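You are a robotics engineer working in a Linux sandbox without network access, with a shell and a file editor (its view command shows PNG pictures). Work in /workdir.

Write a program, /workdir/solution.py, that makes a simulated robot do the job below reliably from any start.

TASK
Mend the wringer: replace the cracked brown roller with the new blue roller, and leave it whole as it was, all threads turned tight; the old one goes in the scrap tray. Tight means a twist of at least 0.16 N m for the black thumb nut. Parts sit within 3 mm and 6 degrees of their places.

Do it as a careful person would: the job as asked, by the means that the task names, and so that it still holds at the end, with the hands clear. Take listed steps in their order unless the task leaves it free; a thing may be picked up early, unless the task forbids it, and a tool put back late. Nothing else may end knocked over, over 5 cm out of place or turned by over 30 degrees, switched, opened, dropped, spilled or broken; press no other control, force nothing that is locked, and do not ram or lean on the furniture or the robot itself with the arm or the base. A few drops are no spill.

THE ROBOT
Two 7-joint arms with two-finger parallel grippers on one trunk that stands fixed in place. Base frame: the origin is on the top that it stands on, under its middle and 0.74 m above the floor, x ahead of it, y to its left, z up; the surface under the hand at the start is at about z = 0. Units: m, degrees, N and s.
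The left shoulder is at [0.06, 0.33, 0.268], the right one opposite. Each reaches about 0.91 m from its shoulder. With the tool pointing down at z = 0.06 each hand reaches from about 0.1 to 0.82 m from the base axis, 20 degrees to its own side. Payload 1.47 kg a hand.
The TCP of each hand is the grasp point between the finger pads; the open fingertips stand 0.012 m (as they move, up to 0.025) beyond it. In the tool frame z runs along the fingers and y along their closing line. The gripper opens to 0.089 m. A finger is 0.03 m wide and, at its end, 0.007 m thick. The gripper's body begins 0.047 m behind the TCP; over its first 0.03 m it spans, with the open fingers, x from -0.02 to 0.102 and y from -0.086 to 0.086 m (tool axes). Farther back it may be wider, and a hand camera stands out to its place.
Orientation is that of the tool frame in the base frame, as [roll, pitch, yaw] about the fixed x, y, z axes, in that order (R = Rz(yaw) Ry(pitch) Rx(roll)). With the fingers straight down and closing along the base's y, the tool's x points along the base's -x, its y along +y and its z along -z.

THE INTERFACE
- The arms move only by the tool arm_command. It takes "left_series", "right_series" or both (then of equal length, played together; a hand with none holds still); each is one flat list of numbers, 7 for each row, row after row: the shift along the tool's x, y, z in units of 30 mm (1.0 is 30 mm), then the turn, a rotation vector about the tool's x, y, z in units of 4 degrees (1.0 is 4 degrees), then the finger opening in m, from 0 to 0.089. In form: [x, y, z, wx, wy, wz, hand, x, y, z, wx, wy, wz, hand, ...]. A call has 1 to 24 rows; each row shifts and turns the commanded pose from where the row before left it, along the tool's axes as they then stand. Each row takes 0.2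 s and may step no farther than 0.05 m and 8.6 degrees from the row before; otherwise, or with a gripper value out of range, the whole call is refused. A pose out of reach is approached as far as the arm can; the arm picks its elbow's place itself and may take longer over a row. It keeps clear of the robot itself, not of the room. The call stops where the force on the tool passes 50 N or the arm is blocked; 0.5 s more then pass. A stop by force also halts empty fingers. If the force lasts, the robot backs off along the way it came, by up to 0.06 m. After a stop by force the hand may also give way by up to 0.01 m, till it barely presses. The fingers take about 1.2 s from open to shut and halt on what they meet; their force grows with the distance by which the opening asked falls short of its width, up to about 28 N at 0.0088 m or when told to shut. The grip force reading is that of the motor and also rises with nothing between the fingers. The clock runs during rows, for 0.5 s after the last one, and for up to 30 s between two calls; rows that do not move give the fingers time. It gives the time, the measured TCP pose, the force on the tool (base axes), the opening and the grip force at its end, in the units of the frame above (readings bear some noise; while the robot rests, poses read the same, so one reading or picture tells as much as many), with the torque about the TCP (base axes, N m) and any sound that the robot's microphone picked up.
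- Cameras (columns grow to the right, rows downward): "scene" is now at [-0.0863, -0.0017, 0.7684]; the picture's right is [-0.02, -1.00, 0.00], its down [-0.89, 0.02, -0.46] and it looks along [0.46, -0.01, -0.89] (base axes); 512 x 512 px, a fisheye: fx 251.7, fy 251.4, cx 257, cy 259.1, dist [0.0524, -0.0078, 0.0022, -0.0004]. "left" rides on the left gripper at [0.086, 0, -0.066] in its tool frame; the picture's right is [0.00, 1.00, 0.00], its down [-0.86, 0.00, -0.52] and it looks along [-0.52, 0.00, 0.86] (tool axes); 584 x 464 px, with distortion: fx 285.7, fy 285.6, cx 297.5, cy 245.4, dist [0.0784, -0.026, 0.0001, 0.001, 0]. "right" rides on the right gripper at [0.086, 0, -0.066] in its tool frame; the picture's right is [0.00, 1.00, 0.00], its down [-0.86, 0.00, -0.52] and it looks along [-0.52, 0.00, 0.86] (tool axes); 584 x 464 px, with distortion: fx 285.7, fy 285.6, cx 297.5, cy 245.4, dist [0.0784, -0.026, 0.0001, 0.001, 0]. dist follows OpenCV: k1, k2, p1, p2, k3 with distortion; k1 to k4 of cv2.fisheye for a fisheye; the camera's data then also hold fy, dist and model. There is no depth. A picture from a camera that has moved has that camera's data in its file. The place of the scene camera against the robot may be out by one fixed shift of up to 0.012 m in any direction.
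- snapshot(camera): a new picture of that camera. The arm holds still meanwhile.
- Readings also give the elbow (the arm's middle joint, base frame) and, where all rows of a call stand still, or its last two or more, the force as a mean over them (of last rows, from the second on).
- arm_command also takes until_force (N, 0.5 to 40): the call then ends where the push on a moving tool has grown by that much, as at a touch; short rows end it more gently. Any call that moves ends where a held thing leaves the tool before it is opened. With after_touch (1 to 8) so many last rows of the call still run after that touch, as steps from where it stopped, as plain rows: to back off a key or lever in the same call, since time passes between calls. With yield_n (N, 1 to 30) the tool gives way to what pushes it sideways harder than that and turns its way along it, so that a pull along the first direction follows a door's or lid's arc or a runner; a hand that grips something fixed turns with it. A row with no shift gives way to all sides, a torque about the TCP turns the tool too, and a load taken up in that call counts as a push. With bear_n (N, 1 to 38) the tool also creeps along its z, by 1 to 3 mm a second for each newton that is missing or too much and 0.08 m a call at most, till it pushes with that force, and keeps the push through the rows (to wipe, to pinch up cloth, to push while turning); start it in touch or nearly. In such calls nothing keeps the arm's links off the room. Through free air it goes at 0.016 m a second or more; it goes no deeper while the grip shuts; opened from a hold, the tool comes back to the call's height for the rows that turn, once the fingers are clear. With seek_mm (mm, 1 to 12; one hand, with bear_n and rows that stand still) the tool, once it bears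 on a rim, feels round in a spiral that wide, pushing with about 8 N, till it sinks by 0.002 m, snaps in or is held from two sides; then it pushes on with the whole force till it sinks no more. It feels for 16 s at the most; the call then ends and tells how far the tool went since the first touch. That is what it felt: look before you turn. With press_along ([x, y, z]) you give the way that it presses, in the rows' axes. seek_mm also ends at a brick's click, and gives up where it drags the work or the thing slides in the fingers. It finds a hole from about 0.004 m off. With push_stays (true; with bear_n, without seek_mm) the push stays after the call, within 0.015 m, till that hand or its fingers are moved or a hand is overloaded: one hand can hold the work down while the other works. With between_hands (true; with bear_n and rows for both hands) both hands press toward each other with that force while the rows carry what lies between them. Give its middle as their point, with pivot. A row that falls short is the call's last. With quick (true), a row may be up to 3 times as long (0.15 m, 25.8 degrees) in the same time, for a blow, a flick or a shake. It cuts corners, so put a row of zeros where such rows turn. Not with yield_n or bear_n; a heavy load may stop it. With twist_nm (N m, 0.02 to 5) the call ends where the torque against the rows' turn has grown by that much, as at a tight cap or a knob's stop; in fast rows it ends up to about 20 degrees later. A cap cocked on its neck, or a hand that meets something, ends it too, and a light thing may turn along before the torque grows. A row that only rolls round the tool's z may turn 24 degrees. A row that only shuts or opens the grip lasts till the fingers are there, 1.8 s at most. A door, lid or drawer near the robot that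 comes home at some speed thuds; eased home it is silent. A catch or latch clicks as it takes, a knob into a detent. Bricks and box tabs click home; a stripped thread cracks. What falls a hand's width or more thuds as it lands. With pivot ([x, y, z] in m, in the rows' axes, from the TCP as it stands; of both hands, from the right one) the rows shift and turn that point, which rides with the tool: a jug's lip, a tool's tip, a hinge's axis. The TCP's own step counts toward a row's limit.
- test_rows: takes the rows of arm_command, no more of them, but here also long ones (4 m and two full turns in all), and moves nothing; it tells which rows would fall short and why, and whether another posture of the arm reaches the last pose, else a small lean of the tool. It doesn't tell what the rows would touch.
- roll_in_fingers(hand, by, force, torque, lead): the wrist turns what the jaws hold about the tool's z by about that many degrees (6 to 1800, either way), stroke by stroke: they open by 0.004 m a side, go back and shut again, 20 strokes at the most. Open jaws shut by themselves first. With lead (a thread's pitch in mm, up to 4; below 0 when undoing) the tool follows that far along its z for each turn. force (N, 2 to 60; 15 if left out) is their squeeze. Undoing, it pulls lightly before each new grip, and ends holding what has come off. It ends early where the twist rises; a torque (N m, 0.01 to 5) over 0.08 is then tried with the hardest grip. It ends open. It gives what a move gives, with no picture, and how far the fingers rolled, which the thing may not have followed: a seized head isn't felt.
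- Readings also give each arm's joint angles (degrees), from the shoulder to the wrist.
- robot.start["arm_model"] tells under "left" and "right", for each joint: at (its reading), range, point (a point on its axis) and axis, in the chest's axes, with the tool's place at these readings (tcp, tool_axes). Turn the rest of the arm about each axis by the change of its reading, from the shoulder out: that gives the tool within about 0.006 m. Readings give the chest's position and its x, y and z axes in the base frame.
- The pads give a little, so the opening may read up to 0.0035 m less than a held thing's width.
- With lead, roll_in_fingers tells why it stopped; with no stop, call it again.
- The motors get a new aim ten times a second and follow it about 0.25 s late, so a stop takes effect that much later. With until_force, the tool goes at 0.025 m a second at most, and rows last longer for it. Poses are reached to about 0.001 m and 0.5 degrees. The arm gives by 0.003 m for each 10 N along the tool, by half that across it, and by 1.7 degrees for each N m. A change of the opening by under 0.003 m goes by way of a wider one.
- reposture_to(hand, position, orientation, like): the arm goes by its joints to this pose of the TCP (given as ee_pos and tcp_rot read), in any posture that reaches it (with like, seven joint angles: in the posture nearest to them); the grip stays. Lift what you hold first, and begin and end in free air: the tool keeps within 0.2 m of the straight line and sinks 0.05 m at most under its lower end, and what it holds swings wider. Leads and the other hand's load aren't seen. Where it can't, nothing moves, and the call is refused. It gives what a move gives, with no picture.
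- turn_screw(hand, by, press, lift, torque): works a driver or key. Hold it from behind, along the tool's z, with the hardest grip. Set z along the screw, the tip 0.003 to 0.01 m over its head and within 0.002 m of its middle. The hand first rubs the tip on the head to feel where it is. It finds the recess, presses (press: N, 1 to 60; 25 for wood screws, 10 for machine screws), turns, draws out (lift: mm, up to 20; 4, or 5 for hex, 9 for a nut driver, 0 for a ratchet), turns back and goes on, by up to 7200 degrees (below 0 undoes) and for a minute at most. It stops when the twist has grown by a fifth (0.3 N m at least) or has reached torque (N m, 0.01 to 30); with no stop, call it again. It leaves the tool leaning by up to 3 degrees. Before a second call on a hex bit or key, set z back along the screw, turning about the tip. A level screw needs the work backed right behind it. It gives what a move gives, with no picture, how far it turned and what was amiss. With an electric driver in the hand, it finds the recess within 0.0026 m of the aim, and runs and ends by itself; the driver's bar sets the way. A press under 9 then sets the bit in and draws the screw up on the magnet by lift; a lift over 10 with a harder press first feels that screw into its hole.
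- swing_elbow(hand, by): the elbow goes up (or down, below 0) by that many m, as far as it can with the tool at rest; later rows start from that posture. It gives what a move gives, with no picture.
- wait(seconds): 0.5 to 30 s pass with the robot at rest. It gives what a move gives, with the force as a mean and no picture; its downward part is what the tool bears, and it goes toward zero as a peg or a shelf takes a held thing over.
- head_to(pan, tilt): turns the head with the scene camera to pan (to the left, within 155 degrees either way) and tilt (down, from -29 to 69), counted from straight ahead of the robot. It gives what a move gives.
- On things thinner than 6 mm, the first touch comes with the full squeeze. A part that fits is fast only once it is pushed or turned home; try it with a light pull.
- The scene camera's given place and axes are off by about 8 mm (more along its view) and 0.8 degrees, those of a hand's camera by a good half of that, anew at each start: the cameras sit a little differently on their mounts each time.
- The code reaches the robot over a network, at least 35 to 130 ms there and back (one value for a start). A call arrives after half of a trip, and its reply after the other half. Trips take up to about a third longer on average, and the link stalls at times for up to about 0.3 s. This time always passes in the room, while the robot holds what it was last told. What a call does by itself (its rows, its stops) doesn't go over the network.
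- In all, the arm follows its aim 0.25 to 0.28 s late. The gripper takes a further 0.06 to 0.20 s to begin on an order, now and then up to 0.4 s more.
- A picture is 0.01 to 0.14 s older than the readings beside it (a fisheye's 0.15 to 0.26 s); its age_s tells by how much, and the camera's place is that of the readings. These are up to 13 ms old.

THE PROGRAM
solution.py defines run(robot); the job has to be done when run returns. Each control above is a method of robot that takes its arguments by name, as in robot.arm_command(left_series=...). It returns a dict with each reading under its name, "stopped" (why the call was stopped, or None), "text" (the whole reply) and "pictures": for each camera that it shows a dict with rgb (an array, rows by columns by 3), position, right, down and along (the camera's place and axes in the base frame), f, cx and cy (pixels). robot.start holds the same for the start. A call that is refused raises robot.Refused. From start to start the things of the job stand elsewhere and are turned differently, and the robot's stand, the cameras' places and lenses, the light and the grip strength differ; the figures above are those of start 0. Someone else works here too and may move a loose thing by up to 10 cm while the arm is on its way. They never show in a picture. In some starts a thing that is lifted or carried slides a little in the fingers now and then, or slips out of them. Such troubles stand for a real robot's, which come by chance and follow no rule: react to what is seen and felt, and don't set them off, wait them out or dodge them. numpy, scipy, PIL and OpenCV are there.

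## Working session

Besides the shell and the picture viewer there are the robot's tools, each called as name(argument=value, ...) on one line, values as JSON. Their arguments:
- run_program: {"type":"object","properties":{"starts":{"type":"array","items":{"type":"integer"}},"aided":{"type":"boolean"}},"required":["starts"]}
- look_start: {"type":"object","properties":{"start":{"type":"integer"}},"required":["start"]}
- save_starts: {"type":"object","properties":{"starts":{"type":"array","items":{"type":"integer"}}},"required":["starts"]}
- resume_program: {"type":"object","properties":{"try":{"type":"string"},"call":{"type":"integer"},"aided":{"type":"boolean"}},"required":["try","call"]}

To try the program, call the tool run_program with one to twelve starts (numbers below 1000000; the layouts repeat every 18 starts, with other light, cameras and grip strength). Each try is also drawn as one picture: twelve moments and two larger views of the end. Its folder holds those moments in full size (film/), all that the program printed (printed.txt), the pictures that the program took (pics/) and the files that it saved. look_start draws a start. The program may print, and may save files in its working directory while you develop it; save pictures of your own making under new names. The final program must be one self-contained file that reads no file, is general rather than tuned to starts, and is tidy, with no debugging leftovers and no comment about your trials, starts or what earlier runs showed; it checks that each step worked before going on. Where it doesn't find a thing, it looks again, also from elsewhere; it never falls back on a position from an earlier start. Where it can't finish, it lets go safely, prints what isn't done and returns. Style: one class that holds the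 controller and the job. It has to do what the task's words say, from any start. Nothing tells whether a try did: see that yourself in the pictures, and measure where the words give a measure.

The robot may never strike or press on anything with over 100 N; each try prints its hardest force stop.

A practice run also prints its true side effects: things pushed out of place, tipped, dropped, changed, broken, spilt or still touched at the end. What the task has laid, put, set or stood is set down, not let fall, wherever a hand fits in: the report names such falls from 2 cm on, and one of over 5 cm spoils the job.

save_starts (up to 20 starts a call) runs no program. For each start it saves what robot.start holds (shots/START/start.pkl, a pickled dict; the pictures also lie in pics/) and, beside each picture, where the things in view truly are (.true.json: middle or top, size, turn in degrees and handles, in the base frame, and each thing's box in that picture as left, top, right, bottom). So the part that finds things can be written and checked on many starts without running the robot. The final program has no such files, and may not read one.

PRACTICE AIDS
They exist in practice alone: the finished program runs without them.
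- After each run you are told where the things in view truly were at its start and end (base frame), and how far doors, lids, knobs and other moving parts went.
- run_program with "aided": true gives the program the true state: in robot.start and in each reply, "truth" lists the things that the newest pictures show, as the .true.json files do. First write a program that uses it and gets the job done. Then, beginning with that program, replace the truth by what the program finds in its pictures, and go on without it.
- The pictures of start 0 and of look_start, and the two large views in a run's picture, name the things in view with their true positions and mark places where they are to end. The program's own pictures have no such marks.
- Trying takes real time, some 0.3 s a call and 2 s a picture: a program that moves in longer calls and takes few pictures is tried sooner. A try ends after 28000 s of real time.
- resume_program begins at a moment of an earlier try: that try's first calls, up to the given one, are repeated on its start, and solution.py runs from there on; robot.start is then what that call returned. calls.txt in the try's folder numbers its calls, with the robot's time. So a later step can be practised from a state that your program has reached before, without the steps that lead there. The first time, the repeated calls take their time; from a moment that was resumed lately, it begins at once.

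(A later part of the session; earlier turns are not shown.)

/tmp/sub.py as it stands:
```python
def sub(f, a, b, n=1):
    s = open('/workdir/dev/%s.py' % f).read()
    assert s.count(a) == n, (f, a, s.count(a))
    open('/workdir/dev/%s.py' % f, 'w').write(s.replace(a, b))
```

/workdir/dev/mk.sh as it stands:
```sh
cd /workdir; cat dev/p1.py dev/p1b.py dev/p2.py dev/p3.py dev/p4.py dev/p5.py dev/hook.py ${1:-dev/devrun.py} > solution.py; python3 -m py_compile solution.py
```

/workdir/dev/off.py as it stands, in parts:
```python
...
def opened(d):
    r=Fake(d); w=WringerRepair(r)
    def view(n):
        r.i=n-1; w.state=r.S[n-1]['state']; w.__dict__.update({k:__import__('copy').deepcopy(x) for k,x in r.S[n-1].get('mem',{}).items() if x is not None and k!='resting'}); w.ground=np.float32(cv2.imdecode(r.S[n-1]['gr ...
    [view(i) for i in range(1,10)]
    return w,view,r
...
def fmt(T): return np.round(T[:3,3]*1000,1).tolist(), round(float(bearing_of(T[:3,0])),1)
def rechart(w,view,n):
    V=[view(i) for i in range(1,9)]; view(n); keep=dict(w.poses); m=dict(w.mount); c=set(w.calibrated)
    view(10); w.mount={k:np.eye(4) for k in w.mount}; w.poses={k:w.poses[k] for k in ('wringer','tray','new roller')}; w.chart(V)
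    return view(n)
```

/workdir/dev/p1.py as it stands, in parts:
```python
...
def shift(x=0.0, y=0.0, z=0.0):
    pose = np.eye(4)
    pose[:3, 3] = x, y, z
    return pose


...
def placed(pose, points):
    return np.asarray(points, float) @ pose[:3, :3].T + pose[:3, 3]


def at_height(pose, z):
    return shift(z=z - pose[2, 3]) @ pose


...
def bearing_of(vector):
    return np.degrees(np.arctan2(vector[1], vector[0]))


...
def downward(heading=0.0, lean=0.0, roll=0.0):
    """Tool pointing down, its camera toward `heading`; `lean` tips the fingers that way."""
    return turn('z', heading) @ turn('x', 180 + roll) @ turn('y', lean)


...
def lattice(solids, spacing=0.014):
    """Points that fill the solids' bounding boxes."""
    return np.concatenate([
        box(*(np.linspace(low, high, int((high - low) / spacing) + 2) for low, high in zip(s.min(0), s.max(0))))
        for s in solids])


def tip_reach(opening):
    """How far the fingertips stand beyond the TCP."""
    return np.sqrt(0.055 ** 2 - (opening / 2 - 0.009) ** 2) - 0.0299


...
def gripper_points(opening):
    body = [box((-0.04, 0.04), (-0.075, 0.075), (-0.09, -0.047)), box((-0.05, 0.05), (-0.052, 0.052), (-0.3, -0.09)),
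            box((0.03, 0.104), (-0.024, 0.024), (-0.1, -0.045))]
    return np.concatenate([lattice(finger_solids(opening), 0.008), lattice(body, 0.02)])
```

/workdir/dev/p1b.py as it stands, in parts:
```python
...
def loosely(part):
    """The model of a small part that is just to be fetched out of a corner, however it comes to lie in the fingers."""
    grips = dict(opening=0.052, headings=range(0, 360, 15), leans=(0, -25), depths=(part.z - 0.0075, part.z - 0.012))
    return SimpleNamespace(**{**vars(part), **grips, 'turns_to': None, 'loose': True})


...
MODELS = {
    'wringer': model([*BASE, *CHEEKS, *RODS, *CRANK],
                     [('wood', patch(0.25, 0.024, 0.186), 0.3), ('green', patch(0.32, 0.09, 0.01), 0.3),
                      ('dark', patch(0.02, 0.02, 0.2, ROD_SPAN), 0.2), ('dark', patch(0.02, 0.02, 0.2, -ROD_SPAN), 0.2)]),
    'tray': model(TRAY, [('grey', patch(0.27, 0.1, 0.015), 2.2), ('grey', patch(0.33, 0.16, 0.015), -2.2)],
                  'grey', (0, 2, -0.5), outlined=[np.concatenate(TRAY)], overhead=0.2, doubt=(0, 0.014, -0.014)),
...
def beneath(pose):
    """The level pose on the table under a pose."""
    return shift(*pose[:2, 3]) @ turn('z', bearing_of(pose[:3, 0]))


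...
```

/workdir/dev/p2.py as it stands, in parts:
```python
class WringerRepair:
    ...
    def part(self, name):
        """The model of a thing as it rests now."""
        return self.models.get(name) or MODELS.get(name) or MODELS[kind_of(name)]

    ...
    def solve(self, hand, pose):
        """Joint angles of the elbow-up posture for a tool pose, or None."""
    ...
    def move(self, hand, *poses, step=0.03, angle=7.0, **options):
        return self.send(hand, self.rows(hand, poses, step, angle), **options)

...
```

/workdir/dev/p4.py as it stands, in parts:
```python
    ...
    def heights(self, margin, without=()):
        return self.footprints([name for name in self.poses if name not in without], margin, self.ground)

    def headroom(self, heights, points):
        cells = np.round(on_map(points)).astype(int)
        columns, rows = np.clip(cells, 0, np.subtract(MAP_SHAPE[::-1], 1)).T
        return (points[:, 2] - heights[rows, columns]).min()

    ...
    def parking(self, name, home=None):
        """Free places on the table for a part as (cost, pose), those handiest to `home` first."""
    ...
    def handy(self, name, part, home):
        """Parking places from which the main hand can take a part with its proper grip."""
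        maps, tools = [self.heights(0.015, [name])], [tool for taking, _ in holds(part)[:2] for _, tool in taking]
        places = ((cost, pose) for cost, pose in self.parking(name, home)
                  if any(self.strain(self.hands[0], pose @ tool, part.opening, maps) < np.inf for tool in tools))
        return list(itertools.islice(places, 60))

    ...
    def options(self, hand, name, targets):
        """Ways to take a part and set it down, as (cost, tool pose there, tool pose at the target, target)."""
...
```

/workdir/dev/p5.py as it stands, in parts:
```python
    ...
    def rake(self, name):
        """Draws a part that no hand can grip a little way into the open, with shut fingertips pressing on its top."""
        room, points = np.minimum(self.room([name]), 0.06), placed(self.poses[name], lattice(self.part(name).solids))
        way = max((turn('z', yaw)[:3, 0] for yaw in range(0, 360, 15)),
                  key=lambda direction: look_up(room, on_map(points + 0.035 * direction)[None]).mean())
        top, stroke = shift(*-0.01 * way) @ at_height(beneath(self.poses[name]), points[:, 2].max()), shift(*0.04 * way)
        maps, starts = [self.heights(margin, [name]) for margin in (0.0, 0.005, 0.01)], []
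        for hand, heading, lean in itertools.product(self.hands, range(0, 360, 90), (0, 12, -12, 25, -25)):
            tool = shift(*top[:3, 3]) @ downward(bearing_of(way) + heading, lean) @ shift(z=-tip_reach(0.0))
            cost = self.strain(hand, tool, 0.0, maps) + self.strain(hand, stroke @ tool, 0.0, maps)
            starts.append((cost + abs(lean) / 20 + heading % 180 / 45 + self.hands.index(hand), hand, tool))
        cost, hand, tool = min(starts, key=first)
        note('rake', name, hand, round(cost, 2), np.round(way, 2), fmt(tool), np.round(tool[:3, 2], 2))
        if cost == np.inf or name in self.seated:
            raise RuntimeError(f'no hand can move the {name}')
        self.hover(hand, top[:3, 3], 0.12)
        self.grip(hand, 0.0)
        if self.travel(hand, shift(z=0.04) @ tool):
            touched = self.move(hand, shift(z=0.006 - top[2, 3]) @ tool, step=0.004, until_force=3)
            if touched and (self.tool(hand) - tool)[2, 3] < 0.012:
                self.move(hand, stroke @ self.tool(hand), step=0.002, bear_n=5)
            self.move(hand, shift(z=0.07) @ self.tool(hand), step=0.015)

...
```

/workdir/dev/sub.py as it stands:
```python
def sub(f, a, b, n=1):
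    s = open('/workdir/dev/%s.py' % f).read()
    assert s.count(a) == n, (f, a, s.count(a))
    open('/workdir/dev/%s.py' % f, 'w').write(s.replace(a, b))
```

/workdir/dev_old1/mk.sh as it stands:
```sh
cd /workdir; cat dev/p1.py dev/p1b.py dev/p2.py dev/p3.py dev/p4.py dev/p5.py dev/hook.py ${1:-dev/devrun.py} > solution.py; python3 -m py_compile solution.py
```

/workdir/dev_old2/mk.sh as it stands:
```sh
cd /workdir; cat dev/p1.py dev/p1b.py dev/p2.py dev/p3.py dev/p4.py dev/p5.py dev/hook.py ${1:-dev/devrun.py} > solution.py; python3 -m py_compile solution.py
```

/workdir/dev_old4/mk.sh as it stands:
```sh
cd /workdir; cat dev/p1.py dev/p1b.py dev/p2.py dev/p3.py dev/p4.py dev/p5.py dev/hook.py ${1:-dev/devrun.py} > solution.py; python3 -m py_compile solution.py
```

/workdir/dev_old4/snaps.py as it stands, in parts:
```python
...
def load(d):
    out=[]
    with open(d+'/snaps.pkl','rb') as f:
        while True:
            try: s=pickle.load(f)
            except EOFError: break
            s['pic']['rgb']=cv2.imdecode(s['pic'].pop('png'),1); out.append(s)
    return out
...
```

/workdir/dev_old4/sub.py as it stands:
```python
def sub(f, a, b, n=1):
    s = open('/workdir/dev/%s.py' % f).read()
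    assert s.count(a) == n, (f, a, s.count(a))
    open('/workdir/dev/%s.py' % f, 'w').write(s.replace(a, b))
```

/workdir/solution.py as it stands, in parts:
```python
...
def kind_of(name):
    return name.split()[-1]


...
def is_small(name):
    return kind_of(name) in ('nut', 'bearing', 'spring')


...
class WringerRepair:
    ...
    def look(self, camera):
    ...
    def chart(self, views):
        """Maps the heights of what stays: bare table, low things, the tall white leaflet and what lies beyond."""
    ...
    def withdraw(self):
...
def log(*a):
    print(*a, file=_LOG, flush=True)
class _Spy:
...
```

```bash
cd /workdir && sed -n 331,610p dev/p5.py; cat dev/hook.py dev/devrun.py dev/snaps.py dev/off.py dev/t41.py dev/t34.py
```

```text
            note('fit in', name, np.round(offset, 4), round(1000 * height, 1), np.round(1000 * (self.tool(hand) - aim)[:2, 3], 1))
            if not self.holding(hand) or height < min(0.007, entry / 2):
                return self.holding(hand)
        return False

    def dropped(self, hand, name):
        """Notes that a part has left the fingers, and looks whether it lies in its seat or where else.

        A bearing's spring that has stayed in the fingers is parked first."""
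        note('DROPPED', name, fmt(self.tool(hand)), self.width(hand))
        pose, seat = self.tool(hand) @ self.held[2], self.seat(name)
        below = self.poses[name] = beneath(pose)
        if spring_of(name) and self.width(hand) > self.opening[hand] + 0.004 and self.squeeze(hand, spring_of(name)):
            self.held = hand, spring_of(name), self.held[2]
            self.lay_aside(hand, spring_of(name))
        else:
            self.let_go(hand, name)
        if np.linalg.norm((pose - seat)[:2, 3]) < 0.02 and in_wringer(pose):
            seat = min(self.seats_for(name), key=lambda option: gap(option[1], pose)[1])[1]
            if self.confirm(self.round_about(seat, self.part(name).overhead), name, seat):
                self.poses[name] = seat
                self.seated.add(name)
                return
        place, score = self.match(self.round_about(below, 0.25, 20), name, below[:3, 3], 0.2)
        self.poses[name] = shift(*(place - below)[:3, 3] * (score > 0.3)) @ below
        self.review(name)

    def deliver(self, hand, name, put, target):
        """Takes the held part to its target; False if it ends up elsewhere."""
        if self.carry(hand, name, put):
            if not in_wringer(target) and self.set_down(hand, name, put, target):
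                return True
            if in_wringer(target) and self.fit_in(hand, name, put):
                self.poses[name] = target
                self.seated.add(name)
                if kind_of(name) != 'nut':
                    self.let_go(hand, name)
                return True
        self.lay_aside(hand, name)
        return in_wringer(target) and name in self.seated

    def lay_aside(self, hand, name):
        """Parks the part that a hand holds, or looks for it if it has left the fingers."""
        for _ in range(4):
            if not self.holding(hand):
                return self.dropped(hand, name)
            self.poses[name] = self.tool(hand) @ self.held[2]
            plan = self.plan(hand, name, self.parking(name))
            if not plan:
                self.move(hand, shift(z=0.03) @ self.tool(hand), step=0.005, until_force=10)
            elif self.carry(hand, name, plan[1]) and self.set_down(hand, name, *plan[1:]):
                return None
        return self.put_down(hand, name)

    def put_down(self, hand, name):
        """Lowers the held part straight down till something bears it, and lets go."""
        self.move(hand, at_height(self.tool(hand), 0.015), step=0.004, until_force=3)
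        self.poses[name] = beneath(self.tool(hand) @ self.held[2])
        self.let_go(hand, name)

    def attempt(self, name, targets):
        """Takes a part to one of the (cost, pose) that `targets(name)` lists; False if it has not got there yet.

        A toppled part is only turned up, and one that lies awkwardly is only brought to a handier place."""
        if name not in self.seated:
            self.locate(name)
        toppled = self.part(name).turns_to
        choice = self.choose(name, self.parking(name) if toppled else targets(name))
        if not choice:
            self.rake(name)
            return False
        hand, (pick, put, target), final = choice
        goal = put @ inv(pick) @ self.poses[name]
        note('plan', name, hand, final, fmt(pick), np.round(pick[:3, 2], 2), fmt(put), np.round(put[:3, 2], 2))
        moved = self.close_in(hand, name, pick) and self.deliver(hand, name, goal @ inv(self.held[2]), target)
        return moved and final and not toppled

    def transfer(self, name, targets):
        """Tries till a part is at a target. Where that drags on, the parts that crowd it are moved away."""
        for count in range(20):
            try:
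                if self.attempt(name, targets):
                    return
            except RuntimeError:
                if count > 8 or not self.crowd(name):
                    raise
            for other in self.crowd(name) if count > 1 else ():
                note('crowded by', other)
                with contextlib.suppress(RuntimeError):
                    self.attempt(other, self.parking)
        raise RuntimeError(f'the {name} does not get to its place')

    def park(self, name):
        if not any(self.on_table(self.poses[name]) or self.attempt(name, self.parking) for _ in range(8)):
            raise RuntimeError(f'the {name} does not get out of the wringer')

    # ---- the nuts

    def on_rod(self, hand, name, rise, heading):
        """Tool pose for a nut that stands `rise` above the bar; the heading counts from the arm's azimuth."""
        place = placed(self.poses['wringer'], SEATS[name][:3, 3])
        return shift(*place) @ shift(z=NUT_GRIP + rise) @ downward(self.azimuth(hand, place) + heading)

    def roll_to(self, hand, heading, pitch=0.0, **options):
        now = self.heading(hand, self.tool(hand))
        count = int(abs(now - heading) / 23.9) + 1
        step = (now - heading) / count
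        return self.send(hand, [[0, 0, pitch * step / 360 / 0.03, 0, 0, step / 4, self.opening[hand]]] * count, **options)

    def comes_off(self, hand):
        start = self.tool(hand)
        if not self.move(hand, shift(z=0.007) @ start, step=0.002, until_force=4) or not self.holding(hand):
            return True
        self.move(hand, start)
        return False

    def grasp_nut(self, hand, name, rise, heading):
        """Takes a new grip on a nut that is on its rod."""
        aim = self.on_rod(hand, name, rise, heading)
        if gap(self.tool(hand), aim)[0] < 0.012:
            self.grip(hand, 0.042)
            self.roll_to(hand, heading)
        else:
            self.opening[hand] = MODELS['nut'].opening
            if (not self.travel(hand, self.on_rod(hand, name, rise + 0.03, 0)) or self.roll_to(hand, heading)
                    or self.move(hand, aim, step=0.005, until_force=8)):
                raise RuntimeError(f'the fingers do not get round the {name}')
        self.settle(hand, aim, 0.001)
        return self.squeeze(hand, name)

    def recentre(self, name, grips):
        """Corrects what the cameras tell by the tool poses at which the fingers were shut on a nut on its rod."""
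        rod = placed(self.poses['wringer'], SEATS[name][:3, 3])
        misses = [tool[:2, 1] @ (placed(tool, [0, 0, NUT_GRIP - MODELS['nut'].z]) - rod)[:2] for tool in grips]
        change = shift(*np.linalg.lstsq([tool[:2, 1] for tool in grips], misses, rcond=0.1)[0])
        self.correction = change @ self.correction
        self.poses = {thing: change @ pose for thing, pose in self.poses.items()}
        note('recentre', fmt(change), fmt(self.poses['wringer']))

    def unscrew(self, name):
        hand, grips = self.hands[0], []
        for stroke in range(20):
            rise = min(stroke * PITCH * STROKE / 360, THREAD)
            if not self.grasp_nut(hand, name, rise, -STROKE / 2):
                raise RuntimeError(f'the {name} is not between the fingers')
            start = self.tool(hand)
            self.roll_to(hand, STROKE / 2, PITCH)
            if rise < THREAD / 2:
                grips += [start, self.tool(hand)]
            elif self.comes_off(hand):
                self.recentre(name, grips)
                self.held = hand, name, inv(shift(z=NUT_GRIP) @ downward())
                self.seated.discard(name)
                self.lay_aside(hand, name)
                return self.park(name)
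        raise RuntimeError(f'the {name} does not come off')

    def run_down(self, hand, name):
        """Turns a nut from the tip of its rod down the thread; True if it meets the bar."""
        for stroke in range(14):
            rise = max(THREAD - stroke * PITCH * STROKE / 360, 0)
            if (stroke or not self.held) and not self.grasp_nut(hand, name, rise, STROKE / 2):
                break
            if self.roll_to(hand, -STROKE / 2, PITCH, twist_nm=0.12):
                return rise < THREAD / 2
        return False

    def tighten(self, hand):
        for _ in range(4):
            self.state = self.robot.roll_in_fingers(hand=hand, by=360, force=30, torque=TWIST, lead=1000 * PITCH)
            note('tight', self.state['stopped'], self.state.get('fingers rolled'))
            if 'rose to the torque' in (self.state['stopped'] or ''):
                return True
        return False

    def screw_on(self, name):
        hand, home = self.hands[0], self.poses['wringer'] @ SEATS[name]
        for _ in range(4):
            self.transfer(name, self.seats_for)
            tight = self.run_down(hand, name) and self.tighten(hand)
            self.let_go(hand, name)
            pose, support = self.fit(self.circle(hand, home, 0.05), MODELS['nut'], home, (0.003, 0.003, 0.006, 0, 0, 0))
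            note('nut at', tight, fmt(pose), support)
            self.poses[name] = pose
            if support < 0.5:
                self.seated.discard(name)
                self.poses[name] = beneath(home)
            elif tight and gap(pose, home)[0] < 0.0025:
                return
            else:
                self.unscrew(name)
        raise RuntimeError(f'the {name} does not get tight')

    # ---- the job

    def seats_for(self, name):
        return [(0.0, self.seat(name)), (1.0, self.seat(name) @ turn('z', 180))]

    def in_tray(self, name):
        self.locate('tray')
        return [(0.0, self.poses['tray'] @ shift(z=0.004) @ turn('z', yaw)) for yaw in (0, 180)]

    def lies_in_tray(self, name):
        if name in self.seated:
            return False
        if not self.recognise(self.locate('tray'), name, self.poses[name]):
            self.locate(name)
        ends = placed(inv(self.poses['tray']) @ self.poses[name], [[-0.118, 0, 0], [0.118, 0, 0]])
        note('in tray', np.round(ends, 3).tolist())
        return np.all(np.abs(ends[:, :2]) < [0.14, 0.05])

    def scrap(self, name):
        """Sees to it that a roller lies in the tray. One that falls into it is set down anew if a hand can get at it."""
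        for _ in range(4):
            if self.lies_in_tray(name):
                return
            try:
                self.transfer(name, self.in_tray)
            except RuntimeError:
                if not self.lies_in_tray(name):
                    raise
        raise RuntimeError(f'the {name} does not stay in the tray')

    def found_astray(self, name):
        """Whether a part that was felt to go into its seat lies somewhere else after all."""
        with contextlib.suppress(RuntimeError):
            self.locate(name, beneath(self.poses[name]))
            self.seated.discard(name)
        return name not in self.seated

    def put_in(self, name):
        """Puts a part in its seat and looks at it there; a bearing that has lost its spring gets it back."""
        for _ in range(3):
            self.transfer(name, self.seats_for)
            views = self.round_about(self.poses[name], self.part(name).overhead)
            if self.confirm(views, name, self.poses[name]) or not self.found_astray(name):
                self.check_spring(views, name)
                if spring_of(name) in self.loose_parts(name):
                    self.put_in(spring_of(name))
                return
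        raise RuntimeError(f'the {name} does not stay in its seat')

    def withdraw(self):
        if self.held:
            hand, name, _ = self.held
            if name in self.seated or not self.holding(hand):
                self.let_go(hand, name)
            else:
                self.put_down(hand, name)
        for hand in HANDS:
            self.stow(hand)

    def mend(self):
        steps = [('take off', self.unscrew, ('far nut', 'near nut')),
                 ('lift out', self.park, ('bar', 'far bearing', 'near bearing')),
                 ('scrap', self.scrap, ('old roller',)),
                 ('put in', self.put_in, ('new roller', 'near bearing', 'far bearing', 'bar')),
                 ('screw on', self.screw_on, ('near nut', 'far nut')),
                 ('check', self.scrap, ('old roller',))]
        to_do = [(verb, action, name) for verb, action, names in steps for name in names]
        try:
            self.find_things()
            self.measure_wringer()
            while to_do:
                _, action, name = to_do[0]
                action(name)
                to_do.pop(0)
        except (RuntimeError, ValueError, self.robot.Refused) as trouble:
            note(__import__('traceback').format_exc())
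            print(f'Stopped, as {trouble}. Not done:', ', '.join(f'{verb} the {name}' for verb, _, name in to_do))
        self.withdraw()


import pickle as _pickle, time as _time
_LOG = open('log.txt', 'w')
def log(*a):
    print(*a, file=_LOG, flush=True)
class _Spy:
    def __init__(s, robot):
        s._r = robot; s.start = robot.start; s.Refused = robot.Refused; s.n = 0; s.meta = []; s.truth = None; s.last = robot.start
        _pickle.dump(robot.start, open('start.pkl', 'wb'))
    def __getattr__(s, name):
        import sys
        def call(**kw):
            f = sys._getframe(1); who = []
            while f and len(who) < 4 and f.f_code.co_name != 'run':
                if f.f_code.co_name not in ('send', 'move', '<lambda>', '<genexpr>', '<listcomp>'): who.append(f.f_code.co_name)
                f = f.f_back
            try: r = getattr(s._r, name)(**kw)
            except s.Refused as e:
                log('REFUSED', name, who, str(e)[:200]); raise
            h = kw.get('hand') or kw.get('camera') or ('left' if 'left_series' in kw else 'right')
            if 'left_ee_pos' in r: s.last = r
            if name == 'snapshot':
                s.n += 1; s.truth = r.get('truth')
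                pic = dict(r['pictures'][h]); pic['png'] = cv2.imencode('.png', pic.pop('rgb'))[1]
                with open('snaps.pkl', 'ab') as out:
                    _pickle.dump(dict(n=s.n, who=who, camera=h, pic=pic, mem={k: getattr(getattr(s, '__dict__').get('w'), k, None) for k in ('mount', 'correction', 'poses', 'calibrated', 'seated', 'held', 'opening', 'hands', 'models', 'misses')}, ground=cv2.imencode('.png', np.uint8(np.round(s.w.ground * 500)))[1], state=dict({k: v for k, v in s.last.items() if k not in ('pictures', 'text', 'arm_model')}, truth=s.truth)), out)
                log('  snap', s.n, h, '<'.join(who))
                if s.truth and h != 'scene' and who[-1] != 'look' and who[1] not in ('survey', 'circle'):
                    p = np.array(s.last[h + '_ee_pos'])
                    near = sorted([t for t in s.truth if 'centre' in t and t['name'][:5] not in ('white', 'leafl')], key=lambda t: np.linalg.norm((t['centre'] - p)[:2]))[:2]
                    log('  true', [(t['name'][-7:], t['centre'], t['yaw'], t['tilt']) for t in near])
            elif name == 'test_rows':
                log('  test', '<'.join(who[:2]), r['text'][:150].replace('\n', ' '))
            elif h in ('left', 'right'):
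                log('%6.1f' % r['time'], h[0], '<'.join(who[:3]), r[h + '_ee_pos'], r[h + '_tcp_rot'], 'F', r[h + '_contact_force'], 'T', r[h + '_ft_torque'], 'w', r[h + '_grip_width'], r[h + '_finger_force'],
                    np.round(r[h + '_joint angles']).astype(int).tolist(), (r['stopped'] or '')[20:70], r.get('sound', ''))
            return r
        return call


def fmt(T): return np.round(T[:3, 3] * 1000, 1).tolist(), round(float(bearing_of(T[:3, 0])), 1)
def note(*a): log('#', *[str(x).replace('np.float32', '').replace('np.float64', '') for x in a])
def run(robot):
    import traceback
    robot = _Spy(robot); w = WringerRepair(robot); robot.w = w
    try:
        w.mend()
        print('done', w.state['time'])
    except Exception as e:
        log(traceback.format_exc()); print('FAILED', repr(e), w.state['time'])
    w.look('scene')
import pickle, cv2, numpy as np, glob, sys
def load(d):
    out=[]
    with open(d+'/snaps.pkl','rb') as f:
        while True:
            try: s=pickle.load(f)
            except EOFError: break
            s['pic']['rgb']=cv2.imdecode(s['pic'].pop('png'),1); out.append(s)
    return out
def sheet(ims,cols,sc,out='/tmp/m.png'):
    ims=[cv2.resize(i,None,fx=sc,fy=sc,interpolation=cv2.INTER_AREA if sc<1 else cv2.INTER_CUBIC) for i in ims]
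    h=max(i.shape[0] for i in ims); w=max(i.shape[1] for i in ims)
    W=np.zeros((h*((len(ims)+cols-1)//cols),w*cols,3),np.uint8)
    for k,i in enumerate(ims): W[k//cols*h:k//cols*h+i.shape[0],k%cols*w:k%cols*w+i.shape[1]]=i if i.ndim==3 else i[...,None]
    cv2.imwrite(out,W[:,:,::-1])
if __name__=='__main__':
    S=load(sys.argv[1]); idx=[int(a) for a in sys.argv[4:]] or range(1,len(S)+1)
    ims=[]
    for i in idx:
        im=S[i-1]['pic']['rgb'].copy(); cv2.putText(im,'%d %s'%(i,'<'.join(S[i-1]['who'][1:3])),(5,22),0,0.7,(255,0,0),2); ims.append(im)
    sheet(ims,int(sys.argv[2]),float(sys.argv[3]))
import sys, os, time, glob, pickle
sys.path.insert(0,'/workdir/dev')
from snaps import load, sheet
src=''.join(open('/workdir/dev/%s.py'%n).read() for n in ('p1','p1b','p2','p3','p4','p5') if os.path.exists('/workdir/dev/%s.py'%n))
exec(compile(src,'main','exec'))
def note(*a): print('#',*[str(x).replace('np.float32','').replace('np.float64','') for x in a])
class Fake:
    class Refused(Exception): pass
    def __init__(s,d): s.start=pickle.load(open(d+'/start.pkl','rb')); s.S=load(d); s.i=0
    def snapshot(s,camera): x=s.S[s.i]; return dict(x['state'],pictures={x['camera']:x['pic']})
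def opened(d):
    r=Fake(d); w=WringerRepair(r)
    def view(n):
        r.i=n-1; w.state=r.S[n-1]['state']; w.__dict__.update({k:__import__('copy').deepcopy(x) for k,x in r.S[n-1].get('mem',{}).items() if x is not None and k!='resting'}); w.ground=np.float32(cv2.imdecode(r.S[n-1]['ground'],0))/500 if 'ground' in r.S[n-1] else w.ground; v=w.look(r.S[n-1]['camera']); v['truth']=r.S[n-1]['state'].get('truth'); v['who']=r.S[n-1]['who']; v['tool']=w.tool(v['camera']) if v['camera']!='scene' else None; return v
    [view(i) for i in range(1,10)]
    return w,view,r
def truths(r,name):
    return [t for s in [r.start]+[x['state'] for x in r.S] for t in s.get('truth') or [] if t['name']==name]
def draw(w,v,kind,pose,size=None,sc=3):
    im=v['rgb'].copy(); im[~w.unhidden(v)]//=2; im[~w.unhidden(v),0]+=40
    p,n,f,wt=w.edges(v,MODELS[kind],pose,3); px=project(v,w.eye(v),placed(pose,p))
    im=cv2.resize(im,None,fx=sc,fy=sc,interpolation=cv2.INTER_CUBIC)
    for a,b,c in zip(px,f,wt):
        cv2.circle(im,tuple(np.round((a+.5)*sc-.5).astype(int)),1,(255,0,0),-1)
        if c>.3: cv2.circle(im,tuple(np.round((b+.5)*sc-.5).astype(int)),1,(0,255,0),-1)
    if size:
        c=np.nan_to_num(project(v,w.eye(v),placed(pose,np.concatenate(MODELS[kind].outlined).mean(0))),nan=200)
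        im=cv2.getRectSubPix(im,(size*sc,size*sc),tuple(c*sc))
    return im
def fmt(T): return np.round(T[:3,3]*1000,1).tolist(), round(float(bearing_of(T[:3,0])),1)
def rechart(w,view,n):
    V=[view(i) for i in range(1,9)]; view(n); keep=dict(w.poses); m=dict(w.mount); c=set(w.calibrated)
    view(10); w.mount={k:np.eye(4) for k in w.mount}; w.poses={k:w.poses[k] for k in ('wringer','tray','new roller')}; w.chart(V)
    return view(n)
exec(open('/workdir/dev/off.py').read())
w,view,r=opened('runs/022_start228')
N=[i+1 for i,s in enumerate(r.S) if 'close_in' in s['who'] and s['mem']['models'].get('far bearing') is not None and s['mem']['models']['far bearing'].loose]
for n in N[:3]+N[10:11]:
    view(n); name='far bearing'; w.models[name]=MODELS['edgewise bearing']; part=w.part(name); hand='left'; w.opening[hand]=part.opening
    maps=[w.heights(m,[name]) for m in (0,0.005,0.01)]
    for tk,st in holds(part):
        pose=w.poses[name]@tk[0][1]
        print(n,fmt(w.poses[name]),'pick room',round(w.headroom(maps[0],placed(pose,gripper_points(part.opening))),4),'solve',w.solve(hand,pose) is not None, 'parking',len(w.parking(name)),'options',len(w.options(hand,name,w.parking(name))))
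g=w.heights(0)
im=np.uint8(np.dstack([np.minimum(g*1500,255),(g==0)*120,g*0])); sheet([np.ascontiguousarray(np.rot90(im,1)[:,::-1])],1,2.0)
exec(open('/workdir/dev/off.py').read())
import re
from multiprocessing import Pool
def job(d):
    w,view,r=opened(d); L=open(d+'/log.txt').read().split('\n'); out=[d]; seen=set(); last=[]
    global note
    for l in L:
        if l.startswith('  snap'): last=(last+[int(l.split()[1])])[-3:]
        m=re.match(r"# recognise (.*?) \(\[(.*?), (.*?), .*?\], (.*?)\) \[\('(.*?)', \(\[(.*?), (.*?), .*?\], .*?\), \(?([0-9.]+)\)?, \(?([0-9.]+)",l)
        if not m or (m[5],float(m[8])+float(m[9])>1.1) in seen and 'tray' not in m[1] or len(out)>10: continue
        seen.add((m[5],float(m[8])+float(m[9])>1.1))
        V=[view(n) for n in last]; w.models={k:MODELS[[n for n in MODELS if MODELS[n].z==x.z and MODELS[n].period==x.period and kind_of(n)==kind_of(k)][0]] for k,x in w.models.items() if is_small(k) and 0}
        got=[]; note=lambda *a: got.append(a)
        pl,sc=w.match(V,m[1],np.array([float(m[2]),float(m[3]),0])/1000,0.03,0.002 if is_small(m[1]) else 0.004)
        ok=w.recognise(V,m[1],pl); f=got[0][3][0]
        out.append('%s %s %.2f %.2f+%.2f(%s+%s) d%.1f'%(f[0],'' if ok else 'NO',sc,f[2],f[3],m[8],m[9],np.hypot(f[1][0][0]-float(m[6]),f[1][0][1]-float(m[7]))))
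    return '; '.join(out)
with Pool(2) as p:
    for t in p.imap(job,['runs/'+a for a in sys.argv[1:]]): print(t,flush=True)
```

```bash
cd /workdir && sh dev/mk.sh && ls runs | tail -14 && nproc && time python3 dev/t34.py 022_start226 022_start231 022_start228 022_start230 2>&1 | cut -c1-900
```

```text
021_start203
021_start215
022_start203
022_start216
022_start217
022_start218
022_start220
022_start221
022_start222
022_start226
022_start228
022_start229
022_start230
022_start231
2
runs/022_start226; tray  0.73 0.68+0.95(0.67+0.95) d0.0; tray  0.49 0.75+0.78(0.74+0.78) d0.1; old roller  0.81 0.95+0.84(0.95+0.84) d0.1; new roller  0.90 0.97+0.81(0.97+0.81) d0.0; edgewise bearing  0.46 0.73+0.58(0.81+0.28) d3.5; bearing NO 0.49 0.26+0.24(0.26+0.24) d0.0; lying bearing NO 0.45 0.13+0.41(0.13+0.41) d0.0; nut  1.19 0.91+0.88(0.92+0.88) d0.0
runs/022_start231; edgewise bearing  1.45 0.94+0.85(0.92+0.74) d0.2; tray  0.73 0.65+0.96(0.64+0.96) d0.6; old roller  0.72 0.88+0.76(0.89+0.74) d0.0; upturned nut  1.08 0.96+0.89(0.96+0.89) d0.0; tray  0.75 0.69+0.96(0.69+0.96) d0.1; tray  0.51 0.69+0.78(0.69+0.78) d0.0; new roller  0.90 0.91+0.75(0.91+0.75) d0.0; bearing  1.55 0.87+0.71(0.86+0.71) d0.1; bar  0.97 0.82+0.82(0.82+0.82) d0.0; nut  1.10 0.88+0.84(0.88+0.84) d0.0
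runs/022_start228; tray  0.69 0.76+0.97(0.76+0.97) d0.1; tray  0.47 0.75+0.79(0.75+0.79) d0.0; old roller  0.78 0.98+0.80(0.98+0.8) d0.0; new roller  0.92 0.91+0.91(0.9+0.91) d0.0; bearing  1.47 0.84+0.72(0.84+0.72) d0.0; edgewise bearing  1.41 0.93+0.86(0.93+0.86) d0.0; edgewise bearing  1.60 0.88+0.81(0.89+0.78) d0.1; lying spring  1.20 0.75+0.58(0.75+0.58) d0.0; spring  1.44 0.90+0.67(0.9+0.67) d0.0; bar  0.96 0.85+0.81(0.85+0.81) d0.0
runs/022_start230; tray  0.74 0.68+0.97(0.69+0.97) d0.2; tray  0.51 0.73+0.79(0.73+0.79) d0.7; old roller  0.79 0.99+0.81(0.99+0.81) d0.0; new roller  0.94 0.97+0.91(0.97+0.91) d0.0; bearing  1.44 0.83+0.75(0.83+0.75) d0.0; bar  1.01 0.83+0.89(0.83+0.89) d0.0; nut  1.10 0.86+0.90(0.86+0.9) d0.0; tray  0.51 0.75+0.79(0.74+0.79) d0.1
real	1m3.109s
user	1m53.975s
sys	0m1.009s
```

```bash
cd /workdir && time python3 dev/t41.py; tail -30 runs/022_start226/log.txt | cut -c1-220; tail -5 runs/022_start226/calls.txt | cut -c1-200
```

```text
64 ([330.1, 311.7, 0.0], 89.9) pick room -0.0608 solve True parking 400 options 0
68 ([410.3, 110.3, 0.0], 76.0) pick room -0.0988 solve True parking 400 options 0
72 ([350.7, 249.6, 0.0], 69.7) pick room -0.097 solve True parking 400 options 0
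104 ([591.0, 91.2, 0.0], 101.9) pick room -0.2617 solve True parking 400 options 0
1408.8 l glide<round_about<locate [0.4532, 0.3055, 0.2653] [179.9, 0.1, 30.1] F [0.5, -0.4, 1.1] T [0.0, 0.02, 0.02] w 0.0888 0.1 [-1, -16, 4, 127, 1, 69, 32]  
1412.2 l glide<round_about<locate [0.4527, 0.3044, 0.2763] [-179.9, 0.1, 116.5] F [-0.2, -1.0, -0.2] T [0.0, 0.0, 0.03] w 0.0888 0.1 [-12, -17, 13, 126, 4, 71, 116]  
  snap 118 left look<round_about<locate<attempt
  true [(' roller', [0.454, 0.306, 0.02], -101.0, 141), ('bearing', [0.488, 0.259, 0.022], 4.0, 33)]
1417.2 l glide<round_about<locate [0.4545, 0.3078, 0.2752] [-179.7, 0.1, -3.4] F [-0.5, -0.4, -0.1] T [-0.01, 0.0, -0.03] w 0.0888 0.0 [3, -16, 1, 125, 0, 70, 0]  
  snap 119 left look<round_about<locate<attempt
  true [(' roller', [0.454, 0.306, 0.02], -101.0, 141), ('bearing', [0.488, 0.259, 0.022], 4.0, 33)]
# match new roller ([453.7, 306.0, 0.0], 81.0) 0.87
# recognise new roller ([453.7, 306.0, 0.0], 81.0) [('new roller', ([453.8, 306.1, 0.0], 78.3), (0.96), (0.89))]
# Traceback (most recent call last):
  File "solution.py", line 1521, in mend
    action(name)
    ~~~~~~^^^^^^
  File "solution.py", line 1489, in put_in
    self.transfer(name, self.seats_for)
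    ~~~~~~~~~~~~~^^^^^^^^^^^^^^^^^^^^^^
  File "solution.py", line 1337, in transfer
    if self.attempt(name, targets):
       ~~~~~~~~~~~~^^^^^^^^^^^^^^^
  File "solution.py", line 1327, in attempt
    hand, (pick, put, target), final = self.choose(name, self.parking(name) if toppled else targets(name))
                                       ~~~~~~~~~~~^^^^^^^^^^^^^^^^^^^^^^^^^^^^^^^^^^^^^^^^^^^^^^^^^^^^^^^^
  File "solution.py", line 1159, in choose
    raise RuntimeError(f'no hand can move the {name}')
RuntimeError: no hand can move the new roller

1419.7 l rise<relocate<stow [0.4553, 0.3086, 0.3614] [-179.7, 0.0, -3.3] F [-0.8, 0.5, -0.4] T [-0.01, 0.0, -0.03] w 0.0561 0.2 [3, -16, 0, 111, 0, 84, 0]  
1421.3 l swing<relocate<stow [0.2743, 0.5093, 0.4196] [179.9, -20.1, 40.1] F [-0.1, -0.5, -0.2] T [-0.01, 0.01, 0.03] w 0.0561 0.1 [-40, -52, 0, 132, 0, 80, 0]  
1422.1 l relocate<stow<withdraw [0.2757, 0.5104, 0.4207] [-179.9, -20.0, 40.0] F [-0.3, -0.7, 0.2] T [0.02, 0.0, 0.01] w 0.0561 0.2 [-39, -52, 0, 132, 0, 80, 0]  
  snap 120 scene look
576 1417.3 s snapshot
577 1419.7 s arm_command
578 1421.3 s reposture_to
579 1422.1 s arm_command
580 1422.2 s snapshot
real	0m4.544s
user	0m4.526s
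sys	0m0.200s
```

```bash
cd /workdir && cat > dev/t42.py <<'E'
exec(open('/workdir/dev/off.py').read())
w,view,r=opened('runs/022_start228')
N=[i+1 for i,s in enumerate(r.S) if 'close_in' in s['who'] and s['mem']['models'].get('far bearing') is not None and s['mem']['models']['far bearing'].loose]
for n in N[:3]+N[10:11]:
    rechart(w,view,n); name='far bearing'; w.models[name]=MODELS['edgewise bearing']; part=w.part(name); hand='left'
    t=time.time(); targets=w.parking(name)
    w.models[name]=loosely(part); w.opening[hand]=w.part(name).opening
    places=w.handy(name,part,targets[0][1]); t1=time.time()-t
    O=w.options(hand,name,places)
    print(n,fmt(w.poses[name]),'handy',len(places),[fmt(p) for c,p in places[:2]],'options',len(O),round(t1,1),round(time.time()-t,1))
    if O:
        c,pick,put,target=O[0]; w.poses[name]=target; w.models[name]=part; w.opening[hand]=part.opening
        O2=w.options(hand,name,w.parking(name)); print('   then',fmt(target),len(O2),[round(o[0],2) for o in O2[:3]])
E
time python3 dev/t42.py
```

```text
64 ([330.1, 311.7, 0.0], 89.9) handy 60 [([450.0, 670.0, 0.0], 89.9), ([450.0, 670.0, 0.0], 59.9)] options 414 0.7 2.1
   then ([450.0, 670.0, 0.0], 89.9) 14 [np.float64(1.53), np.float64(1.75), np.float64(1.87)]
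68 ([410.3, 110.3, 0.0], 76.0) handy 60 [([590.0, 90.0, 0.0], -44.0), ([550.0, 90.0, 0.0], -104.0)] options 432 0.7 2.1
   then ([590.0, 90.0, 0.0], -44.0) 24 [np.float64(2.3), np.float64(2.42), np.float64(2.42)]
72 ([350.7, 249.6, 0.0], 69.7) handy 60 [([450.0, 670.0, 0.0], 69.7), ([450.0, 670.0, 0.0], 39.7)] options 432 0.7 2.1
   then ([450.0, 670.0, 0.0], 69.7) 13 [np.float64(1.48), np.float64(2.17), np.float64(2.29)]
104 ([591.0, 91.2, 0.0], 101.9) handy 60 [([450.0, 670.0, 0.0], 101.9), ([590.0, 10.0, 0.0], 41.9)] options 432 0.7 2.6
   then ([450.0, 670.0, 0.0], 101.9) 13 [np.float64(1.67), np.float64(2.41), np.float64(2.42)]
real	0m19.533s
user	0m19.359s
sys	0m0.874s
```

```bash
cd /workdir && python3 dev/snaps.py runs/022_start226 3 0.9 117 118 119
```

```text
(no output)
```

View /tmp/m.png

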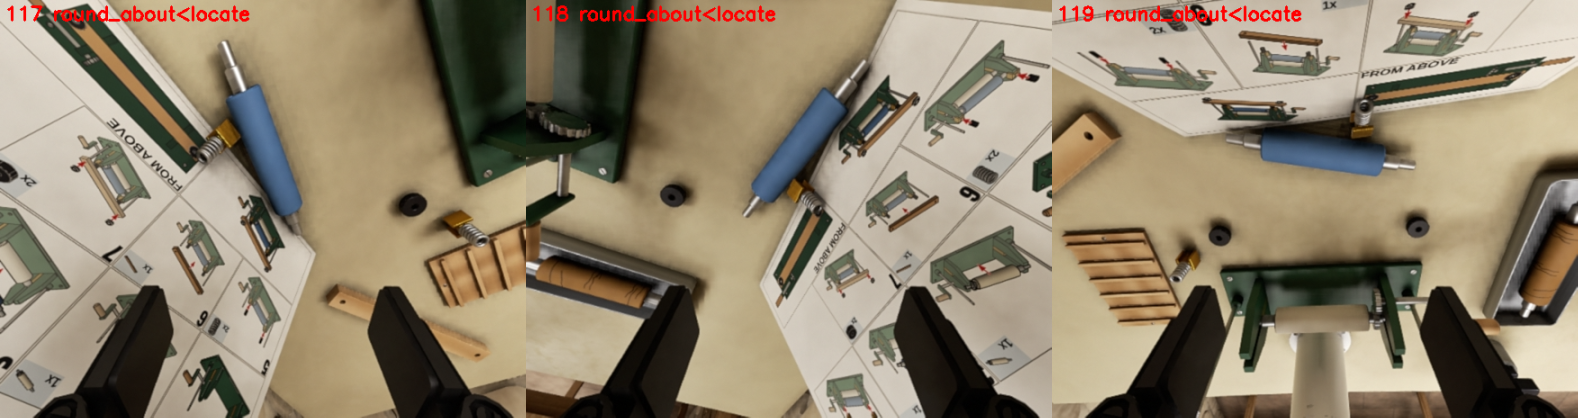

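```bash
cd /workdir && cat > dev/res_tail.py <<'E'
def run(robot):
    import traceback, sys, copy
    sys.path.insert(0, '/workdir/dev')
    from snaps import load
    old = _pickle.load(open(RUN + '/start.pkl', 'rb')); S = load(RUN)
    robot = _Spy(robot); now = robot.start; robot.start = dict(old)
    w = WringerRepair(robot); robot.w = w
    class Fake:
        def snapshot(s, camera): return dict(pictures={camera: s.pic})
    fake = Fake(); w.robot = fake; V = []
    for s in S[:8]:
        fake.pic = s['pic']; w.state = s['state']; V.append(w.look(s['camera']))
    w.poses = {k: S[9]['mem']['poses'][k] for k in ('wringer', 'tray', 'new roller')}; w.chart(V)
    s = S[SNAP - 1]
    w.__dict__.update({k: copy.deepcopy(x) for k, x in s['mem'].items() if x is not None})
    w.ground = np.float32(cv2.imdecode(s['ground'], 0)) / 500
    def same(m, k): return [x for n, x in MODELS.items() if kind_of(n) == kind_of(k) and len(x.solids) == len(m.solids) and np.allclose(x.solids[0], m.solids[0])][0]
    w.models = {k: same(m, k) for k, m in w.models.items() if is_small(k)}
    w.robot = robot; w.state = now; robot.last = now
    try:
        STEPS(w)
        w.withdraw()
        print('done', w.state['time'])
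    except Exception as e:
        log(traceback.format_exc()); print('FAILED', repr(e), w.state['time'])
    w.look('scene')
E
cat > dev/mkres.sh <<'E'
# sh dev/mkres.sh RUN SNAP 'python body with w'
cd /workdir; (sed -n 1,2p dev/devrun.py; echo "RUN='/workdir/runs/$1'; SNAP=$2"; echo "def STEPS(w):"; echo "    $3"; cat dev/res_tail.py) > /tmp/res.py; sh dev/mk.sh /tmp/res.py
E
sed -n 1,3p dev/devrun.py | cut -c1-80; sh dev/mkres.sh 022_start226 120 "[w.put_in(n) for n in ('new roller','near bearing','far bearing','bar')]"; tail -32 solution.py | head -8
```

```text
def fmt(T): return np.round(T[:3, 3] * 1000, 1).tolist(), round(float(bearing_of
        return call


RUN='/workdir/runs/022_start226'; SNAP=120
def STEPS(w):
    [w.put_in(n) for n in ('new roller','near bearing','far bearing','bar')]
def run(robot):
    import traceback, sys, copy
```

```bash
cd /workdir && sed -i 's/sed -n 1,2p dev\/devrun.py/grep -E "^def (fmt|note)" dev\/devrun.py/' dev/mkres.sh && sh dev/mkres.sh 022_start226 120 "[w.put_in(n) for n in ('new roller','near bearing','far bearing','bar')]"; tail -34 solution.py | head -8 | cut -c1-100
```

```text
                    np.round(r[h + '_joint angles']).astype(int).tolist(), (r['stopped'] or '')[20:7
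            return r
        return call
def fmt(T): return np.round(T[:3, 3] * 1000, 1).tolist(), round(float(bearing_of(T[:3, 0])), 1)
def note(*a): log('#', *[str(x).replace('np.float32', '').replace('np.float64', '') for x in a])
RUN='/workdir/runs/022_start226'; SNAP=120
def STEPS(w):
    [w.put_in(n) for n in ('new roller','near bearing','far bearing','bar')]
```

resume_program(try="022_start226", call=579, aided=true)

```text
start 226: the program ran to its end; ended at 1451 s after 9 calls; force stops 0; side effects: none; picture: runs/023_start226/film.png
truly, at the start (base frame, m): white geared roller middle [0.195, 0.32, 0.062], turned -90.0 degrees; blue roller middle [0.063, 0.631, 0.02], turned -57.0 degrees; pressure bar middle [0.194, 0.32, 0.176], turned -90.0 degrees; bronze bearing middle [0.195, 0.425, 0.129], turned -90.0 degrees; pressure spring middle [0.195, 0.425, 0.151], turned -90.0 degrees; black thumb nut middle [0.195, 0.47, 0.195], turned -90.0 degrees; black thumb nut middle [0.195, 0.17, 0.195], turned -90.0 degrees; cracked brown roller middle [0.195, 0.32, 0.102], turned -90.0 degrees; wringer scrap top [0.265, -0.03, 0.004], turned -90.0 degrees
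truly, at the end (base frame, m): white geared roller middle [0.195, 0.32, 0.062], turned -90.0 degrees; blue roller middle [0.454, 0.306, 0.02], turned -101.0 degrees; pressure bar middle [0.41, 0.711, 0.01], turned -60.0 degrees; bronze bearing middle [0.289, 0.529, 0.021], turned -90.0 degrees; pressure spring middle [0.289, 0.529, 0.043], turned -90.0 degrees; bronze bearing middle [0.488, 0.259, 0.022], turned 4.0 degrees; pressure spring middle [0.5, 0.26, 0.04], turned 22.0 degrees; black thumb nut middle [0.33, 0.47, 0.009], turned -4.0 degrees; black thumb nut middle [0.33, 0.169, 0.009], turned 61.0 degrees; cracked brown roller middle [0.266, -0.031, 0.024], turned 179.0 degrees; wringer scrap top [0.265, -0.03, 0.004], turned -90.0 degrees; leaflet middle [0.588, 0.275, 0.133], turned -86.0 degrees
FAILED RuntimeError('no hand can move the new roller') 1449.7
```

```bash
cd /workdir && grep -E "^#|Error" runs/023_start226/log.txt | cut -c1-220; cat > dev/t43.py <<'E'
exec(open('/workdir/dev/off.py').read())
w,view,r=opened('runs/022_start226')
v=view(119); name='new roller'
print({k:fmt(p) for k,p in w.poses.items()}, w.seated)
g=w.heights(0)
i=int((0.306+0.95)/0.005); print(np.round(g[i,int((0.42+.35)/.005):int((0.6+.35)/.005)],3))
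i=int((0.4+0.95)/0.005); print(np.round(g[i,int((0.42+.35)/.005):int((0.6+.35)/.005)],3))
i=int((0.2+0.95)/0.005); print(np.round(g[i,int((0.42+.35)/.005):int((0.6+.35)/.005)],3))
points=placed(w.poses[name],lattice(w.part(name).solids)); way=np.array([-1,0.2,0]); way/=np.linalg.norm(way)
top=shift(*-0.01*way)@at_height(beneath(w.poses[name]),points[:,2].max()); maps=[w.heights(m,[name]) for m in (0,.005,.01)]
for hand in w.hands:
  for heading in range(0,360,90):
    for lean in (0,12,-12,25,-25,35,-35):
        tool=shift(*top[:3,3])@downward(bearing_of(way)+heading,lean)@shift(z=-tip_reach(0.0))
        P=placed(tool,gripper_points(0.0))
        print(hand,heading,lean,round(w.headroom(maps[0],P),4),w.solve(hand,tool) is not None)
E
python3 dev/t43.py
```

```text
# match new roller ([453.8, 306.1, 0.0], 81.0) 0.88
# recognise new roller ([453.8, 306.1, 0.0], 81.0) [('new roller', ([453.8, 305.9, 0.0], 78.2), (0.96), (0.89))]
# rake new roller left inf [-0.97 -0.26  0.  ] ([463.4, 308.5, 64.4], -165.0) [-0.  0. -1.]
    raise RuntimeError(f'no hand can move the {name}')
RuntimeError: no hand can move the new roller
{'wringer': ([195.2, 320.0, 0.0], -90.0), 'tray': ([263.5, -29.7, 0.0], 179.4), 'new roller': ([453.7, 306.0, 0.0], 78.2), 'old roller': ([266.5, -30.9, 4.0], 178.9), 'bar': ([410.5, 711.2, 0.0], -60.0), 'near bearing': ([289.3, 529.8, 0.0], -90.0), 'far bearing': ([350.0, 270.8, 0.0], -30.0), 'near nut': ([329.7, 470.1, 0.0], -164.3), 'far nut': ([330.1, 169.2, 0.0], 100.1)} set()
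[0.    0.    0.    0.04  0.04  0.04  0.04  0.04  0.04  0.04  0.04  0.04
 0.048 0.062 0.076 0.09  0.104 0.118 0.132 0.146 0.16  0.174 0.188 0.202
 0.216 0.23  0.244 0.258 0.272 0.286 0.29  0.29  0.29  0.29  0.29  0.29 ]
[0.    0.    0.    0.    0.    0.    0.    0.    0.016 0.03  0.044 0.058
 0.072 0.086 0.1   0.114 0.128 0.142 0.156 0.17  0.184 0.198 0.212 0.226
 0.24  0.254 0.268 0.282 0.29  0.29  0.29  0.29  0.29  0.29  0.29  0.29 ]
[0.029 0.029 0.029 0.029 0.029 0.    0.    0.    0.    0.    0.    0.008
 0.022 0.036 0.05  0.064 0.078 0.092 0.106 0.12  0.134 0.148 0.162 0.176
 0.19  0.204 0.218 0.232 0.246 0.26  0.274 0.288 0.29  0.29  0.29  0.29 ]
left 0 0 -0.0506 True
left 0 12 -0.1025 True
left 0 -12 -0.0069 True
left 0 25 -0.1675 True
left 0 -25 -0.0037 True
left 0 35 -0.1987 True
left 0 -35 0.0126 True
left 90 0 -0.1246 True
left 90 12 -0.1505 True
left 90 -12 -0.1012 True
left 90 25 -0.1682 True
left 90 -25 -0.0924 True
left 90 35 -0.1867 True
left 90 -35 -0.0818 True
left 180 0 -0.1806 True
left 180 12 -0.1305 True
left 180 -12 -0.2038 True
left 180 25 -0.0432 True
left 180 -25 -0.2311 True
left 180 35 0.0065 True
left 180 -35 -0.2528 True
left 270 0 -0.1246 True
left 270 12 -0.1012 True
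left 270 -12 -0.1505 True
left 270 25 -0.0924 True
left 270 -25 -0.1682 True
left 270 35 -0.0818 True
left 270 -35 -0.1867 True
right 0 0 -0.0506 False
right 0 12 -0.1025 False
right 0 -12 -0.0069 False
right 0 25 -0.1675 False
right 0 -25 -0.0037 True
right 0 35 -0.1987 False
right 0 -35 0.0126 True
right 90 0 -0.1246 False
right 90 12 -0.1505 False
right 90 -12 -0.1012 True
right 90 25 -0.1682 False
right 90 -25 -0.0924 True
right 90 35 -0.1867 False
right 90 -35 -0.0818 True
right 180 0 -0.1806 False
right 180 12 -0.1305 False
right 180 -12 -0.2038 False
right 180 25 -0.0432 True
right 180 -25 -0.2311 False
right 180 35 0.0065 True
right 180 -35 -0.2528 False
right 270 0 -0.1246 False
right 270 12 -0.1012 True
right 270 -12 -0.1505 False
right 270 25 -0.0924 True
right 270 -25 -0.1682 False
right 270 35 -0.0818 True
right 270 -35 -0.1867 False
```

```bash
cd /workdir && cat > /tmp/e.py <<'E'
exec(open('/workdir/dev/sub.py').read())
sub('p4', """        top, stroke = shift(*-0.01 * way) @ at_height(beneath(self.poses[name]), points[:, 2].max()), shift(*0.04 * way)
        maps, starts = [self.heights(margin, [name]) for margin in (0.0, 0.005, 0.01)], []
        for hand, heading, lean in itertools.product(self.hands, range(0, 360, 90), (0, 12, -12, 25, -25)):
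            tool = shift(*top[:3, 3]) @ downward(bearing_of(way) + heading, lean) @ shift(z=-tip_reach(0.0))
""", """        top, stroke = shift(*-0.004 * way) @ at_height(beneath(self.poses[name]), points[:, 2].max()), shift(*0.03 * way)
        maps, starts = [self.heights(margin, [name]) for margin in (0.0, 0.005, 0.01)], []
        for hand, heading, lean in itertools.product(self.hands, range(0, 360, 90), range(-48, 49, 12)):
            edge = shift(0.015 * np.sign(lean), 0, -tip_reach(0.0))
            tool = shift(*top[:3, 3]) @ downward(bearing_of(way) + heading, lean) @ edge
""")
sub('p4', "self.move(hand, stroke @ self.tool(hand), step=0.002, bear_n=5)", "self.move(hand, stroke @ self.tool(hand), step=0.002, bear_n=5, press_along=(-tool[2, :3]).tolist())")
E
python3 /tmp/e.py; sh dev/mkres.sh 022_start226 120 "[w.put_in(n) for n in ('new roller','near bearing','far bearing','bar')]"
```

```text
Traceback (most recent call last):
  File "/tmp/e.py", line 2, in <module>
    sub('p4', """        top, stroke = shift(*-0.01 * way) @ at_height(beneath(self.poses[name]), points[:, 2].max()), shift(*0.04 * way)
    ~~~^^^^^^^^^^^^^^^^^^^^^^^^^^^^^^^^^^^^^^^^^^^^^^^^^^^^^^^^^^^^^^^^^^^^^^^^^^^^^^^^^^^^^^^^^^^^^^^^^^^^^^^^^^^^^^^^^^^^^^^^^^^^^^^^^^
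  File "<string>", line 3, in sub
AssertionError: ('p4', '        top, stroke = shift(*-0.01 * way) @ at_height(beneath(self.poses[name]), points[:, 2].max()), shift(*0.04 * way)\n        maps, starts = [self.heights(margin, [name]) for margin in (0.0, 0.005, 0.01)], []\n        for hand, heading, lean in itertools.product(self.hands, range(0, 360, 90), (0, 12, -12, 25, -25)):\n            tool = shift(*top[:3, 3]) @ downward(bearing_of(way) + heading, lean) @ shift(z=-tip_reach(0.0))\n', 0)
```

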